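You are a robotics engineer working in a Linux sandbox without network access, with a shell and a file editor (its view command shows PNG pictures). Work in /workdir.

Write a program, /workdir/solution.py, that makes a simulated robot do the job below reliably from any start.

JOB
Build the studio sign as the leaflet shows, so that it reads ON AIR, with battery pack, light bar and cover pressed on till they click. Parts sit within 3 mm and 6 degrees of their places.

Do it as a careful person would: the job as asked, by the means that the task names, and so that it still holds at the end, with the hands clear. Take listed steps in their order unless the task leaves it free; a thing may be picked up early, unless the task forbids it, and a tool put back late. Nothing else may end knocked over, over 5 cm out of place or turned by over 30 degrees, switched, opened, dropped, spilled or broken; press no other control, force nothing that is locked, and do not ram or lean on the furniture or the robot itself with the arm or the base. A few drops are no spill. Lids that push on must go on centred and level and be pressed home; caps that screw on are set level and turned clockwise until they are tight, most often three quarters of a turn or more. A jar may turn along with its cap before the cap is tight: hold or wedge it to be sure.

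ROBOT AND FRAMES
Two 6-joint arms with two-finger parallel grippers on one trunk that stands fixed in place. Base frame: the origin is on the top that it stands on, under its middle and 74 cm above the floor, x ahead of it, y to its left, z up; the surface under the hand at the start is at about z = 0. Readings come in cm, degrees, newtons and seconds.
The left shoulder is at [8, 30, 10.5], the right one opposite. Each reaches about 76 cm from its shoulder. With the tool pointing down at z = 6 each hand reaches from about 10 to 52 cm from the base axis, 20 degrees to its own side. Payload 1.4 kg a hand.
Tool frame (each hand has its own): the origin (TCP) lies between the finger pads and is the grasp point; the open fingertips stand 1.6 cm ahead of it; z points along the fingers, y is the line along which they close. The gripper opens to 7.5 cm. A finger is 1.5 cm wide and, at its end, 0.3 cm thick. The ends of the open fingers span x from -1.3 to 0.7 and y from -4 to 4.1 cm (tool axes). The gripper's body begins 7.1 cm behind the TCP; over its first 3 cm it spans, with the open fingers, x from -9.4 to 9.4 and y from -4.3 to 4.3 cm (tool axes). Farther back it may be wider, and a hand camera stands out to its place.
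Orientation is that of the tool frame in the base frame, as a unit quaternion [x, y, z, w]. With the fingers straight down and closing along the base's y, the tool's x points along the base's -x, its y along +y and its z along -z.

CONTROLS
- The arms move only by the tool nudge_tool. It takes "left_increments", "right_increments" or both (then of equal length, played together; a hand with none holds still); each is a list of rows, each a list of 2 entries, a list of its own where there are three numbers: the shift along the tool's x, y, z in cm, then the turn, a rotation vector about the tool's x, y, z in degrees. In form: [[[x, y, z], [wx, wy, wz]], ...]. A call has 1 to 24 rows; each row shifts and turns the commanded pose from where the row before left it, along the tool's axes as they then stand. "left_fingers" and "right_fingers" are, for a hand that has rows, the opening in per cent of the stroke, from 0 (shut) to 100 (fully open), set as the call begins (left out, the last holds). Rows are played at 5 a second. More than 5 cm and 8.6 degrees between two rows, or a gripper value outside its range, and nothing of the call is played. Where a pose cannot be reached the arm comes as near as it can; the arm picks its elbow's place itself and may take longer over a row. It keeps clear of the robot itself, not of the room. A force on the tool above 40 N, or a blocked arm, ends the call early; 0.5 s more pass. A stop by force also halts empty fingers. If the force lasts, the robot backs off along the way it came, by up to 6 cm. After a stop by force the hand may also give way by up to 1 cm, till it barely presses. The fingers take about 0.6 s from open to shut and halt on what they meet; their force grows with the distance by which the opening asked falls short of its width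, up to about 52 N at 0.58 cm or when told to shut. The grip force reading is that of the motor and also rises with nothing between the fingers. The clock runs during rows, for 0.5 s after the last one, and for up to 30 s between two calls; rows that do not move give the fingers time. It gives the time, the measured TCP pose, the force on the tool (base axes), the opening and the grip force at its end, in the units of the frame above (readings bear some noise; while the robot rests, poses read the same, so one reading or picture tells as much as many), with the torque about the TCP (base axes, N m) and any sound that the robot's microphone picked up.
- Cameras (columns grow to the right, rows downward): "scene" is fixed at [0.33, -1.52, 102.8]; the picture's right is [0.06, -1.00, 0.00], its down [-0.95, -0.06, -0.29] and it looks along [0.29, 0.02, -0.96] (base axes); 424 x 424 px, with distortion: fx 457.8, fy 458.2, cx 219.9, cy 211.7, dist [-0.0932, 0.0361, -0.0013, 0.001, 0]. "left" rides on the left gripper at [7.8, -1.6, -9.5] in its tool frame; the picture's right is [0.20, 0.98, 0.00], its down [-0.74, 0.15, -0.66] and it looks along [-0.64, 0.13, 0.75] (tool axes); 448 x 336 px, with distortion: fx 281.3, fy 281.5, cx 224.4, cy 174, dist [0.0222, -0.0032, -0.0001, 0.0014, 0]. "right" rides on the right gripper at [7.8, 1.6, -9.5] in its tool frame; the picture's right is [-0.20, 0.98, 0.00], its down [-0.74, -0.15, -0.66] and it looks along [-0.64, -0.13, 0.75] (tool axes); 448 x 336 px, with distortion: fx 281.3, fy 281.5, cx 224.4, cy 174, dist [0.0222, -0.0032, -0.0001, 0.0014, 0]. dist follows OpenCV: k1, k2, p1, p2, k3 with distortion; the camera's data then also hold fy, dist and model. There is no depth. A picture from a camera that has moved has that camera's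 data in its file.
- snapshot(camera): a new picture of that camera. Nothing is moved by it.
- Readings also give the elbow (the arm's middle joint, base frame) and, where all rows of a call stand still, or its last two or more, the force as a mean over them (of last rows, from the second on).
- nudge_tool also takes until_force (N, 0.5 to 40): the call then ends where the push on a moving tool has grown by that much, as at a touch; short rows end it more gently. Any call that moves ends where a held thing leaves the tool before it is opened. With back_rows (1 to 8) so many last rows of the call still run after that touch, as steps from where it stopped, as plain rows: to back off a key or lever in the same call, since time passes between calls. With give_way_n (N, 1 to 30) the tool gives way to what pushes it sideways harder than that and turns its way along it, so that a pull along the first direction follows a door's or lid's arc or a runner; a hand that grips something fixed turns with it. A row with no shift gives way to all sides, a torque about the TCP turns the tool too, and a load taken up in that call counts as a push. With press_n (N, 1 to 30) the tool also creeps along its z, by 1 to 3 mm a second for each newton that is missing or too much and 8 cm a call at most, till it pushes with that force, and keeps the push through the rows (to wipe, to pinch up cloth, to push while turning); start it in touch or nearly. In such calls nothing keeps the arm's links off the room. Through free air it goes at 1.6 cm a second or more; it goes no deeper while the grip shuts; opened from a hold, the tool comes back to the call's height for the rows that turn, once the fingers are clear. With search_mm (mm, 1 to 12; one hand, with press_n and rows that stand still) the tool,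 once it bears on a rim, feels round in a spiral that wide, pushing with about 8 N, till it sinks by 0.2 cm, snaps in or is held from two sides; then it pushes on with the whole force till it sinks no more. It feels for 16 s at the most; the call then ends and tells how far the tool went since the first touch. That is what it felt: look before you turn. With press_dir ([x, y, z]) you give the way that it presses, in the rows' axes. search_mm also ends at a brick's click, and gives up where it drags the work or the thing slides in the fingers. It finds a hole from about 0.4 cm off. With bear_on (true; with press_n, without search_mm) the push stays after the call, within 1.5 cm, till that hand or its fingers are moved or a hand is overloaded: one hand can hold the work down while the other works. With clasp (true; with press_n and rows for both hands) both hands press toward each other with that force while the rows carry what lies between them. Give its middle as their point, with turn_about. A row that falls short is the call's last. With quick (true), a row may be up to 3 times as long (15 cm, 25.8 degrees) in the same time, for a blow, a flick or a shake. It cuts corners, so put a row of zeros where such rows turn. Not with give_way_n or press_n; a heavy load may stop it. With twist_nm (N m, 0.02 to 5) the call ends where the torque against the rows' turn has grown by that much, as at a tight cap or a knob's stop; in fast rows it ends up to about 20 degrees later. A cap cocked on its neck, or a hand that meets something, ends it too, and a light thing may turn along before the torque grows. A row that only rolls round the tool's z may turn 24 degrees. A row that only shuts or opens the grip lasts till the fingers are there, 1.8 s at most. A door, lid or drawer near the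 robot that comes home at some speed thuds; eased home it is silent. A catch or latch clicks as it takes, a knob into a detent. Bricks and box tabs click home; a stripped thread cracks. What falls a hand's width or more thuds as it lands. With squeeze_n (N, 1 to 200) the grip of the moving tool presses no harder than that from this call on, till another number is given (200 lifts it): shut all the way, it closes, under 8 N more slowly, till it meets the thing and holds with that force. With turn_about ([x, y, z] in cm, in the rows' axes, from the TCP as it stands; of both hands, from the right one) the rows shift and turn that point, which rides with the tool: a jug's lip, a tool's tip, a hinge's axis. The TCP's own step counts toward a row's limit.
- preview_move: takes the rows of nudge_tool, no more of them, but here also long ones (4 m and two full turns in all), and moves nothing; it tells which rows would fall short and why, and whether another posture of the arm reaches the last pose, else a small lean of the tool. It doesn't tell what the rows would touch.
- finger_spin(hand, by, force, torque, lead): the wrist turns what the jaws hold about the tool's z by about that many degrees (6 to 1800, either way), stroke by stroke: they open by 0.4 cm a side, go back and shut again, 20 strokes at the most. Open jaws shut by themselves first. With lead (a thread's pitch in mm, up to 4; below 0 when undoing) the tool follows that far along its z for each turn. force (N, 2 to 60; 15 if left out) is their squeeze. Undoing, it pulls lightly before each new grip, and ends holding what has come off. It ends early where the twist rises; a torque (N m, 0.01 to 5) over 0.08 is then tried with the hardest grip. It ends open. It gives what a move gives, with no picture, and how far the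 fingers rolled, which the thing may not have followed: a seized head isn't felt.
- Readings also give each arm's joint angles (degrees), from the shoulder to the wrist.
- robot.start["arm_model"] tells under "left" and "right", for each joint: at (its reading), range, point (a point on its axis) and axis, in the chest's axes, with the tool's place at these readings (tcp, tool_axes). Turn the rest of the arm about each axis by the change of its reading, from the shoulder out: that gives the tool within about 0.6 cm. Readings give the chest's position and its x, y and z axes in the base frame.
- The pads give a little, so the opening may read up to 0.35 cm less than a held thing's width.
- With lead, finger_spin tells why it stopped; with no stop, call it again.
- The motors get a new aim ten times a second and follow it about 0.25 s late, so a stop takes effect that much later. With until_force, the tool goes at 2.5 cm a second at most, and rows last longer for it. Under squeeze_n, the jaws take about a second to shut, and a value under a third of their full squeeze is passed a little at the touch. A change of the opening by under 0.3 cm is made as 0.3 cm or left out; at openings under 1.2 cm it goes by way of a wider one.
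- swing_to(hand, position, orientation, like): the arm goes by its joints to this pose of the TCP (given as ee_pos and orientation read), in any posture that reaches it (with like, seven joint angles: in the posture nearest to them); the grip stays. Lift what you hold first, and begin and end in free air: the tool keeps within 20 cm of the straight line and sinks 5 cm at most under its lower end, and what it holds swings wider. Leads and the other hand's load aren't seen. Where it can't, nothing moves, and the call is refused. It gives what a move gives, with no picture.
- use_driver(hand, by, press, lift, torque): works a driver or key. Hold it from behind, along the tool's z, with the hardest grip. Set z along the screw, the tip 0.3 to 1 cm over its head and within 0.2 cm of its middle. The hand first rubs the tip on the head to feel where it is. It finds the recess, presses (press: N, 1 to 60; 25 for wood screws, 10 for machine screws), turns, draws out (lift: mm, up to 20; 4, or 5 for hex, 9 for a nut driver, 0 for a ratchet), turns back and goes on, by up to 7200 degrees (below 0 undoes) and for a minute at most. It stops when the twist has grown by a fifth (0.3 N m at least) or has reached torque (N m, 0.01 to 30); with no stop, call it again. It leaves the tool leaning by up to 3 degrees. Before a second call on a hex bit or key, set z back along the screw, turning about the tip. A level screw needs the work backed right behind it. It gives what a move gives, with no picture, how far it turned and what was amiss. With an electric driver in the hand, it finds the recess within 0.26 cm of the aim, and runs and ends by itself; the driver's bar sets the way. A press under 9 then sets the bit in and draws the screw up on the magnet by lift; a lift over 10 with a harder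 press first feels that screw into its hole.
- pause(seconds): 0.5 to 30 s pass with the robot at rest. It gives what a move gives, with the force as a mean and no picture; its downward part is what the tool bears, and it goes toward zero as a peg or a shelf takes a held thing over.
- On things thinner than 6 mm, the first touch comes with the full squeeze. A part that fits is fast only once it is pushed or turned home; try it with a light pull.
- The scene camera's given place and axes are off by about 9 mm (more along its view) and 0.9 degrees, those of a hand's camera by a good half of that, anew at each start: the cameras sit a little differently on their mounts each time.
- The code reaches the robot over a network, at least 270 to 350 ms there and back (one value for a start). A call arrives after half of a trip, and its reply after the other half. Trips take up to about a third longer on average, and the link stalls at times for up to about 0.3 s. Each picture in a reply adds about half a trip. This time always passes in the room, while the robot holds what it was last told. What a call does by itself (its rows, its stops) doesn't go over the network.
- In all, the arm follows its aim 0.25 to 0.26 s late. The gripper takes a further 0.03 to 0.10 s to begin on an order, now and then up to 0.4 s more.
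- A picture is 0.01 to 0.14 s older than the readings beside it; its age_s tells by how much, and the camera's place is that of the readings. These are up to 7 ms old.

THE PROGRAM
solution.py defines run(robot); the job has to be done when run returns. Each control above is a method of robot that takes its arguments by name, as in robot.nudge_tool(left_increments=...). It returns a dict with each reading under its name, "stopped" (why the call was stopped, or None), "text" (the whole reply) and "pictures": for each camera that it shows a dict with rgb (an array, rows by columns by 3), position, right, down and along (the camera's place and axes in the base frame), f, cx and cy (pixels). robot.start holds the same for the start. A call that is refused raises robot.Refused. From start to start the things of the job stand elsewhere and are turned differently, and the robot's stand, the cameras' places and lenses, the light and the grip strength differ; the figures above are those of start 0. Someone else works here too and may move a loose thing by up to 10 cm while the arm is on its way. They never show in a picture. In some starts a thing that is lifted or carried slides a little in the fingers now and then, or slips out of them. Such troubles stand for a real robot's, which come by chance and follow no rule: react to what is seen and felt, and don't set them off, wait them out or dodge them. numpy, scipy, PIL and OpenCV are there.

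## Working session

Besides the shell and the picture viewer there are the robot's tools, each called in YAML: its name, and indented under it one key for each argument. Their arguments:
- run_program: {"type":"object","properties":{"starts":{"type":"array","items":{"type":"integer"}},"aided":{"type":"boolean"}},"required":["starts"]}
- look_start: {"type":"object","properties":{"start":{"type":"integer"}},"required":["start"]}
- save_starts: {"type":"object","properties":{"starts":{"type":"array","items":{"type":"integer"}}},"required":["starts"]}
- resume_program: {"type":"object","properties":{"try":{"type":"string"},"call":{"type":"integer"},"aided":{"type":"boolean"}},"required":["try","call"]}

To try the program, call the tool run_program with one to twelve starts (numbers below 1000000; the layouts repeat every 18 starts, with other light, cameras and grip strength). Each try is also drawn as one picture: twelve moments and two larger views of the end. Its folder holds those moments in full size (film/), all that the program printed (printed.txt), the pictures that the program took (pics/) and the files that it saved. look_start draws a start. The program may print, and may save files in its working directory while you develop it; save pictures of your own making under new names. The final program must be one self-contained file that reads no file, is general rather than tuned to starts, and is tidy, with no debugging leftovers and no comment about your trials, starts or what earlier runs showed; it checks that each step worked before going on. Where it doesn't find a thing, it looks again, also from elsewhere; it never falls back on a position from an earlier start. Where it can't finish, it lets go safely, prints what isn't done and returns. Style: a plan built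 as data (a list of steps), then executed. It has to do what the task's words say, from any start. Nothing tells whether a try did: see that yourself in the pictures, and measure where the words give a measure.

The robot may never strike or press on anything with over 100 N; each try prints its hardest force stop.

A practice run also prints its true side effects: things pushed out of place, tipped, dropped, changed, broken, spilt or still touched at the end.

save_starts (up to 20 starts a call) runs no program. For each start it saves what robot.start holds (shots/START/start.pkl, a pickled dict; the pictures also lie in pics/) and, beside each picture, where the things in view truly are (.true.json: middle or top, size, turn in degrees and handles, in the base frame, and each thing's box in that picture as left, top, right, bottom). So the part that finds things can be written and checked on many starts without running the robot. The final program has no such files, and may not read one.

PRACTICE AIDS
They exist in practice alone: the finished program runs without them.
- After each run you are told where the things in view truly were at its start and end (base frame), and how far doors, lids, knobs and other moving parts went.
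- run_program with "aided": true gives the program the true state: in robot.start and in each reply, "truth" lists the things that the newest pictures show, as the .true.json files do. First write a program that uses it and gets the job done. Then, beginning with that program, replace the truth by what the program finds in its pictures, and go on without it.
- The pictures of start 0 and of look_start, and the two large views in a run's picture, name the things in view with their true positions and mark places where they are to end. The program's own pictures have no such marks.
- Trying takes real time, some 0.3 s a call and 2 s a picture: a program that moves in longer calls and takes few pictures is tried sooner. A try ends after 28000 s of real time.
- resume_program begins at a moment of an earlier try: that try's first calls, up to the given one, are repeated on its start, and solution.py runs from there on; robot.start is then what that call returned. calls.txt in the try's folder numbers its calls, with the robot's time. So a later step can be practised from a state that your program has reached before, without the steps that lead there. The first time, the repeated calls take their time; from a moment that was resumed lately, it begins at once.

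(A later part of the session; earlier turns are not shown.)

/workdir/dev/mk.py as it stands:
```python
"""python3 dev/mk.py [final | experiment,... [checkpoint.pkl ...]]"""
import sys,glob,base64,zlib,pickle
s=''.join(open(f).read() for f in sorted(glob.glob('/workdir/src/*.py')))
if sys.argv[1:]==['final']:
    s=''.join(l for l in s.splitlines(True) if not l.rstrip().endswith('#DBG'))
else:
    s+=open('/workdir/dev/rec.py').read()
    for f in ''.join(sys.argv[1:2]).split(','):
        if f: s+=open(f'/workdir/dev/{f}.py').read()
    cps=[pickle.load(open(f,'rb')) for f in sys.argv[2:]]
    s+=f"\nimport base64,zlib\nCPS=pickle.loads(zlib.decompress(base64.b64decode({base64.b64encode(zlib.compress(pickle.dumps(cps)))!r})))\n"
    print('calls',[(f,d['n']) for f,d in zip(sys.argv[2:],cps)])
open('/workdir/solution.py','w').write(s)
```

resume_program:
  try: "031_start115"
  call: 333
  aided: true

```text
start 115: the program ran to its end; ended at 850 s after 96 calls; force stops 0; side effects: sign panel is still touched; picture: runs/038_start115/film.png
truly, at the start (base frame, cm): o-shaped letter middle [18.0, -3.5, 2.9], turned -59.0 degrees; n-shaped letter middle [35.5, 13.0, 3.5], turned -90.0 degrees; a-shaped letter middle [53.2, 21.0, 0.6], turned -137.0 degrees; i-shaped letter middle [39.1, 21.2, 3.5], turned 7.0 degrees; r-shaped letter middle [17.6, 14.2, 2.9], turned -144.0 degrees; red panel middle [35.5, -27.3, 4.9], turned 0.0 degrees; light bar middle [43.1, -3.9, 1.3], turned -102.0 degrees; battery pack middle [45.5, -17.8, 2.0], turned 166.0 degrees; sign cover middle [35.5, -38.5, 1.9], turned 0.0 degrees; field recorder middle [48.0, 33.5, 3.1], turned -90.0 degrees; blue lead middle [33.4, 44.5, 0.3]; headphone amp middle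 [48.0, 46.5, 3.7], turned -90.0 degrees; purple lead middle [25.5, 44.5, 0.3]; blue work board middle [35.5, -9.0, 1.3], turned -90.0 degrees; sign plinth middle [29.1, -9.0, 6.1], turned -90.0 degrees; purple t-shirt middle [36.3, -56.2, 4.4], its own corners (two of the hem, then the upper outer ends) [[35.5, -46.8, 0.3], [38.1, -57.2, 0.2], [23.4, -48.1, 1.2], [42.2, -49.3, 0.1]], the middle of its top edge [33.1, -67.2, 0.5], 12% lying open
truly, at the end (base frame, cm): o-shaped letter middle [25.4, -0.4, 5.1], turned -90.0 degrees; n-shaped letter middle [25.4, -4.1, 5.1], turned -91.0 degrees; a-shaped letter middle [25.4, -10.2, 5.1], turned 89.0 degrees; i-shaped letter middle [25.4, -13.9, 5.1], turned -90.0 degrees; r-shaped letter middle [25.5, -17.8, 5.1], turned -90.0 degrees; red panel middle [27.2, -9.2, 16.6], turned 91.0 degrees; light bar middle [28.8, -9.0, 3.3], turned 90.0 degrees; battery pack middle [32.1, -9.0, 3.6], turned 90.0 degrees; sign cover middle [35.5, -38.5, 1.9], turned 0.0 degrees; sign plinth middle [29.2, -9.0, 6.1], turned -90.0 degrees; blue work board middle [35.5, -9.0, 1.3], turned -90.0 degrees; studio sign leaflet middle [61.5, -10.0, 13.3], turned -90.0 degrees; purple lead middle [25.5, 44.5, 0.3]
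fit red panel: the red panel did not go into its place
Not done: fit red panel, fit cover, park left arm, park right arm
```

resume_program:
  try: "031_start116"
  call: 396
  aided: true

```text
start 116: the program ran to its end; ended at 1008 s after 104 calls; force stops 1, the hardest at 40 N; side effects: sign panel is still touched; picture: runs/039_start116/film.png
truly, at the start (base frame, cm): o-shaped letter middle [17.2, -15.0, 2.9], turned 64.0 degrees; n-shaped letter middle [40.6, -0.8, 3.5], turned 158.0 degrees; a-shaped letter middle [43.4, 7.2, 3.5], turned 135.0 degrees; i-shaped letter middle [49.6, 7.9, 3.5], turned 78.0 degrees; r-shaped letter middle [8.0, 5.3, 2.9], turned -160.0 degrees; red panel middle [35.5, -42.3, 4.9], turned 0.0 degrees; light bar middle [44.4, -17.8, 1.3], turned 100.0 degrees; battery pack middle [46.6, -31.4, 2.0], turned -8.0 degrees; sign cover middle [35.5, -53.5, 1.9], turned 0.0 degrees; headphone amp middle [48.0, 31.5, 3.7], turned -90.0 degrees; blue lead middle [33.4, 29.5, 0.3]; blue work board middle [35.5, -24.0, 1.3], turned -90.0 degrees; sign plinth middle [29.1, -24.0, 6.1], turned -90.0 degrees; field recorder middle [48.0, 18.5, 3.1], turned -90.0 degrees; purple lead middle [25.5, 29.5, 0.3]; blue plug middle [35.6, 44.5, 0.7], turned 0.0 degrees
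truly, at the end (base frame, cm): o-shaped letter middle [25.5, -15.2, 5.1], turned -90.0 degrees; n-shaped letter middle [25.5, -19.0, 5.1], turned -90.0 degrees; a-shaped letter middle [25.4, -25.0, 5.1], turned 90.0 degrees; i-shaped letter middle [25.4, -28.9, 5.1], turned 90.0 degrees; r-shaped letter middle [25.4, -32.6, 5.1], turned -90.0 degrees; red panel middle [27.3, -23.5, 16.4], turned 90.0 degrees; light bar middle [28.8, -23.9, 3.3], turned -90.0 degrees; sign cover middle [35.5, -53.5, 1.9], turned 0.0 degrees; sign plinth middle [29.2, -23.9, 6.1], turned -90.0 degrees; blue work board middle [35.5, -24.0, 1.3], turned -90.0 degrees; studio sign leaflet middle [61.0, -24.0, 13.3], turned -90.0 degrees; field recorder middle [48.0, 18.5, 3.1], turned -90.0 degrees; blue lead middle [33.4, 29.5, 0.3]; purple lead middle [25.5, 29.5, 0.3]; headphone amp middle [48.0, 31.5, 3.7], turned -90.0 degrees
fit red panel: the red panel did not go into its place
Not done: fit red panel, fit cover, park left arm, park right arm
```

```bash
cd /workdir && for r in runs/038_* runs/039_*; do echo "## $r"; grep -v -E "inspect|glow" $r/log.txt | cut -c6-125 | sed 's/ \[0. 0. 0. 0. 0. 0.\]//; s/ \[[-0-9. ]*\]$//'; done
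```

```text
## runs/038_start115
== fit red panel call 333 t 710.1 cpu 1
 move right seat 5.5 [ 0.5   0.   -0.87] 710.1
  seat at call 333
  hold 0.82 0.78 fit 0.75 [-0.38 -0.05 -0.03 -0.07 -0.31 -0.35] truth[-0.04  0.02 -0.08] y90 t1
  hold 0.81 0.79 fit 0.73 [-0.01  0.03 -0.01 -0.57 -0.14  0.36] truth[-0.05  0.09 -0.18] y90 t6
     hover
     touch
     rub 0 [ 0.09  0.16 -0.26  0.21  0.18  2.11] w 0.40 F 3.0
     rub 0 [-0.28  0.26 -0.66 -0.1  -0.15  2.15] w 0.39 F 3.3
     hover
     touch
     rub 1 [ 0.23  0.28 -1.17  0.25  0.35 -0.06] w 0.40 F 1.2
     rub 1 [ 0.21  0.17 -1.19  0.23  0.37 -0.1 ] w 0.47 F 1.4
     rub 1 [ 0.22  0.31 -1.19  0.24  0.08 -0.19] w 0.53 F 1.7
     rub 1 [ 0.24  0.04 -1.31  0.26  0.43 -0.5 ] w 0.62 F 2.1
     rub 1 [ 0.28  0.32 -1.34  0.29  0.01 -0.88] w 0.69 F 2.5
  entered True 746.9 truth[-0.08 -0.2   7.35] y90 t2
  hold 0.83 0.75 fit 0.75 [ 0.01 -0.02  0.09  0.51 -0.29 -0.14] truth[-0.04  0.06 -0.04] y91 t2
  hold 0.81 0.78 fit 0.75 [-0.02  0.01 -0.   -0.12  0.01  0.06] truth[-0.05  0.04 -0.13] y89 t6
     hover
     touch
     rub 0 [-0.26 -0.03  0.09 -0.13 -0.13  2.56] w 0.40 F 3.0
     rub 0 [-0.29  0.11 -0.02 -0.14 -0.29  2.54] w 0.47 F 3.3
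     rub 0 [-0.27  0.02 -0.55 -0.13  0.37  1.98] w 0.63 F 3.3
     rub 0 [-0.11  0.17 -1.22  0.1  -0.57  1.81] w 0.72 F 3.3
     hover
     touch
     rub 1 [ 0.1   0.25 -1.25  0.13  0.29 -0.15] w 0.40 F 1.2
     rub 1 [ 0.14  0.1  -1.33  0.16  0.41 -0.49] w 0.41 F 1.5
     rub 1 [ 0.1   0.26 -1.32  0.11 -0.06 -0.65] w 0.44 F 1.7
  entered True 773.1 truth[ 0.02 -0.2   7.55] y90 t1
  hold 0.83 0.72 fit 0.76 [-0.18  0.02  0.14  0.82  0.37 -0.04] truth[ 0.08 -0.21 -0.09] y91 t2
  hold 0.82 0.78 fit 0.76 [ 0.01  0.    0.01 -0.12  0.12 -0.01] truth[ 0.01 -0.25 -0.11] y90 t6
     hover
     touch
     rub 0 [-0.27  0.05 -0.45 -0.15 -0.02  1.86] w 0.40 F 3.0
     rub 0 [-0.31  0.14 -0.85 -0.13 -0.32  2.  ] w 0.45 F 3.3
     hover
     touch
     rub 1 [-0.1   0.17 -1.34 -0.07  0.12 -0.17] w 0.40 F 1.2
     rub 1 [-0.12 -0.   -1.47 -0.09  0.36 -0.45] w 0.41 F 1.4
     rub 1 [-0.08  0.23 -1.39 -0.07  0.05 -0.72] w 0.52 F 1.7
  entered True 795.7 truth[ 0.02 -0.2   7.45] y90 t2
  hold 0.82 0.73 fit 0.75 [ 0.22 -0.04 -0.15 -0.59 -0.24 -0.07] truth[-0.02  0.07 -0.01] y91 t2
  hold 0.81 0.77 fit 0.72 [-0.05  0.02 -0.01 -0.13 -0.12  0.1 ] truth[ 0.02  0.02 -0.1 ] y89 t6
     hover
     touch
     rub 0 [-0.17 -0.06 -0.08 -0.04 -0.08  2.37] w 0.40 F 3.0
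     rub 0 [-0.13  0.28 -0.49  0.01 -0.22  2.01] w 0.38 F 3.3
     rub 0 [-0.36  0.01 -0.92 -0.17  0.28  2.04] w 0.54 F 3.3
     hover
     touch
     rub 1 [ 0.11  0.22 -1.07  0.14  0.19  0.02] w 0.40 F 1.1
     rub 1 [ 0.05  0.07 -1.15  0.08  0.33 -0.08] w 0.37 F 1.3
     rub 1 [ 0.04  0.24 -1.32  0.06 -0.02 -0.35] w 0.50 F 1.6
     rub 1 [ 0.05  0.04 -1.55  0.06  0.32 -0.86] w 0.52 F 1.9
  entered True 821.3 truth[ 0.02 -0.2   7.35] y90 t1
  hold 0.81 0.72 fit 0.74 [ 0.14 -0.02 -0.09 -0.19  1.18 -0.29] truth[-0.02  0.06 -0.04] y89 t1
  hold 0.83 0.78 fit 0.72 [-0.24  0.05  0.18  0.72 -0.09  0.19] truth[ 0.1  -0.21 -0.1 ] y89 t6
     hover
     touch
     rub 0 [-0.16  0.09 -0.39 -0.05 -0.16  1.86] w 0.40 F 3.0
     rub 0 [-0.26  0.11 -0.81 -0.09 -0.36  1.94] w 0.47 F 3.3
     hover
     touch
     rub 1 [-0.04  0.23 -1.12 -0.01  0.14  0.06] w 0.40 F 1.2
     rub 1 [-0.05  0.16 -1.21 -0.03  0.41 -0.11] w 0.38 F 1.4
     rub 1 [ 0.04  0.29 -1.3   0.06  0.05 -0.32] w 0.50 F 1.7
     rub 1 [ 0.03  0.14 -1.33  0.05  0.42 -0.51] w 0.52 F 2.0
     rub 1 [ 0.02  0.26 -1.31  0.04 -0.1  -0.65] w 0.61 F 2.5
  entered True 847.1 truth[ 0.02 -0.3   7.55] y90 t2
fit red panel: the red panel did not go into its place
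Not done: fit red panel, fit cover, park left arm, park right arm
end call 429 t 849.5 cpu 8
## runs/039_start116
== fit red panel call 396 t 844.6 cpu 1
 move right seat 11.3 [-0.5   0.   -0.87] 844.6
  seat at call 396
  hold 0.74 0.55 fit 0.79 [ 0.08  0.08 -0.19  0.12 -0.32  0.43] truth[ 0.17  0.2  -0.06] y90 t1
  hold 0.80 0.59 fit 0.77 [ 0.03  0.07  0.01 -0.47 -0.05  0.32] truth[ 0.15  0.25 -0.09] y91 t6
     hover
     touch
     rub 0 [-0.48  0.02 -0.51 -0.32  0.05  2.18] w 0.40 F 3.0
     rub 0 [-0.37  0.09 -1.26 -0.12 -0.41  2.01] w 0.48 F 3.6
     hover
     touch
     rub 1 [-0.02  0.05 -1.41  0.01  0.18 -0.22] w 0.40 F 2.3
     rub 1 [ 0.04  0.05 -1.57  0.07  0.44 -0.59] w 0.35 F 2.3
     rub 1 [ 0.08  0.15 -1.67  0.09  0.06 -1.04] w 0.49 F 2.3
  entered True 881.9 truth[0.12 0.2  7.15] y90 t2
  hold 0.78 0.55 fit 0.81 [ 0.09 -0.03 -0.09  0.38 -0.08  0.02] truth[ 0.18  0.43 -0.07] y90 t2
  hold 0.80 0.55 fit 0.79 [-0.01 -0.   -0.03  0.06 -0.05 -0.08] truth[ 0.22  0.48 -0.14] y91 t7
     hover
     touch
     rub 0 [-0.27  0.17  0.17 -0.14  0.23  2.57] w 0.40 F 3.0
     rub 0 [-0.06  0.31  0.16  0.06 -0.06  2.51] w 0.37 F 3.6
     rub 0 [-0.17  0.05  0.17 -0.03  0.68  2.55] w 0.54 F 4.3
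     rub 0 [-0.09  0.35  0.11  0.02 -0.13  2.34] w 0.54 F 5.0
     rub 0 [-0.19 -0.01  0.11 -0.05  0.96  2.46] w 0.74 F 5.0
     rub 0 [-0.06  0.24  0.11  0.07 -0.29  2.4 ] w 0.85 F 5.0
     rub 0 [-0.21 -0.1   0.1  -0.04  1.28  2.47] w 1.05 F 5.0
     rub 0 [-0.05  0.34  0.11  0.07 -0.58  2.33] w 1.15 F 5.0
     rub 0 [-0.38 -0.25 -0.64 -0.15  1.47  2.11] w 1.30 F 5.0
     hover
     touch
     rub 1 [-0.07 -0.09 -1.22 -0.04  0.06 -0.01] w 0.40 F 2.3
     rub 1 [-0.07 -0.09 -1.21 -0.03  0.04 -0.02] w 0.42 F 2.3
     rub 1 [-0.04 -0.11 -1.19 -0.   -0.46 -0.01] w 0.46 F 2.3
     rub 1 [ 0.02 -0.09 -1.19  0.05  0.5  -0.12] w 0.27 F 2.3
     rub 1 [ 0.07  0.14 -1.36  0.1  -0.02 -0.4 ] w 0.58 F 2.3
     rub 1 [ 0.    0.04 -1.42  0.01  0.33 -0.67] w 0.52 F 2.3
  entered True 927.5 truth[0.02 0.3  7.55] y90 t3
  hold 0.78 0.58 fit 0.81 [ 0.1   0.   -0.12 -0.07  0.39  0.05] truth[ 0.24  0.56 -0.18] y90 t3
  hold 0.80 0.57 fit 0.80 [-0.04  0.04  0.03 -0.31  0.08 -0.05] truth[ 0.21  0.49 -0.11] y91 t6
     hover
     touch
     rub 0 [-0.37 -0.01 -0.41 -0.22 -0.02  2.18] w 0.40 F 3.0
     rub 0 [-0.37  0.1  -0.81 -0.14 -0.45  2.36] w 0.48 F 3.6
     hover
     touch
     rub 1 [-0.09  0.16 -1.28 -0.05  0.27 -0.04] w 0.40 F 2.3
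     rub 1 [-0.1   0.1  -1.27 -0.07  0.49 -0.07] w 0.33 F 2.3
     rub 1 [-0.04  0.1  -1.47 -0.02 -0.01 -0.34] w 0.43 F 2.3
     rub 1 [-0.02  0.12 -1.5   0.    0.38 -0.61] w 0.46 F 2.3
  entered True 952.4 truth[0.02 0.3  7.45] y90 t3
  hold 0.74 0.59 fit 0.81 [ 0.06 -0.02 -0.06 -0.01  0.32 -0.14] truth[ 0.22  0.57 -0.12] y90 t3
  hold 0.80 0.59 fit 0.83 [-0.03 -0.03 -0.06  0.45 -0.23  0.05] truth[ 0.17  0.56 -0.21] y91 t6
     hover
     touch
     rub 0 [-0.4  -0.12 -0.54 -0.24 -0.1   2.18] w 0.40 F 3.0
     rub 0 [-0.4   0.02 -1.16 -0.15 -0.55  2.15] w 0.52 F 3.6
     hover
     touch
     rub 1 [-0.16 -0.01 -1.13 -0.12  0.21  0.21] w 0.40 F 2.2
     rub 1 [-0.13 -0.04 -1.24 -0.09  0.45  0.  ] w 0.31 F 2.2
     rub 1 [-0.13  0.05 -1.27 -0.09 -0.01  0.  ] w 0.45 F 2.2
     rub 1 [-0.13  0.02 -1.29 -0.09  0.45 -0.06] w 0.40 F 2.2
     rub 1 [-0.08  0.13 -1.29 -0.05 -0.08 -0.18] w 0.56 F 2.2
     rub 1 [-0.09  0.03 -1.3  -0.06  0.42 -0.39] w 0.58 F 2.2
     rub 1 [-0.03  0.19 -1.35 -0.02 -0.11 -0.63] w 0.77 F 2.2
  entered True 983.0 truth[0.12 0.3  7.45] y90 t3
  hold 0.78 0.58 fit 0.83 [-0.01 -0.    0.01  0.12  0.34  0.1 ] truth[ 0.13  0.55 -0.14] y91 t3
  hold 0.79 0.58 fit 0.82 [-0.03 -0.   -0.   -0.1  -0.05 -0.13] truth[ 0.2   0.46 -0.22] y91 t7
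     hover
     touch
     rub 0 [-0.44  0.05 -0.73 -0.29 -0.    1.88] w 0.40 F 3.0
     hover
     touch
     rub 1 [-0.15 -0.06 -1.18 -0.12  0.07  0.05] w 0.40 F 2.3
     rub 1 [-0.1  -0.1  -1.21 -0.07  0.44 -0.1 ] w 0.33 F 2.3
     rub 1 [ 0.01  0.03 -1.44  0.03  0.02 -0.51] w 0.46 F 2.3
     rub 1 [ 0.02 -0.01 -1.49  0.03  0.35 -0.9 ] w 0.49 F 2.3
  entered True 1005.8 truth[0.02 0.3  7.25] y90 t3
fit red panel: the red panel did not go into its place
Not done: fit red panel, fit cover, park left arm, park right arm
end call 500 t 1008.2 cpu 8
```

```bash
cd /workdir && grep -h -B3 -A2 -i "force" runs/031_start*/log.txt | cut -c1-220 | head -40
```

```text
v023        push 5 0.36
v023        push 10 0.54
v023   entered True 199.9 truth[0.03 0.   0.4 ] y-90 t1
v023     ! 84 stopped in row 4 (right hand): the force on the tool passed its limit at 40 N (the readings are from after the ['heard: snap']
v023    press 15 True [-3.42  0.09  2.22] [-0.4, -0.2, 1.4]
v023 == fit light bar call 87 t 206.6 cpu 38
```

```bash
cd /workdir && python3 dev/mk.py
```

```text
calls []
```

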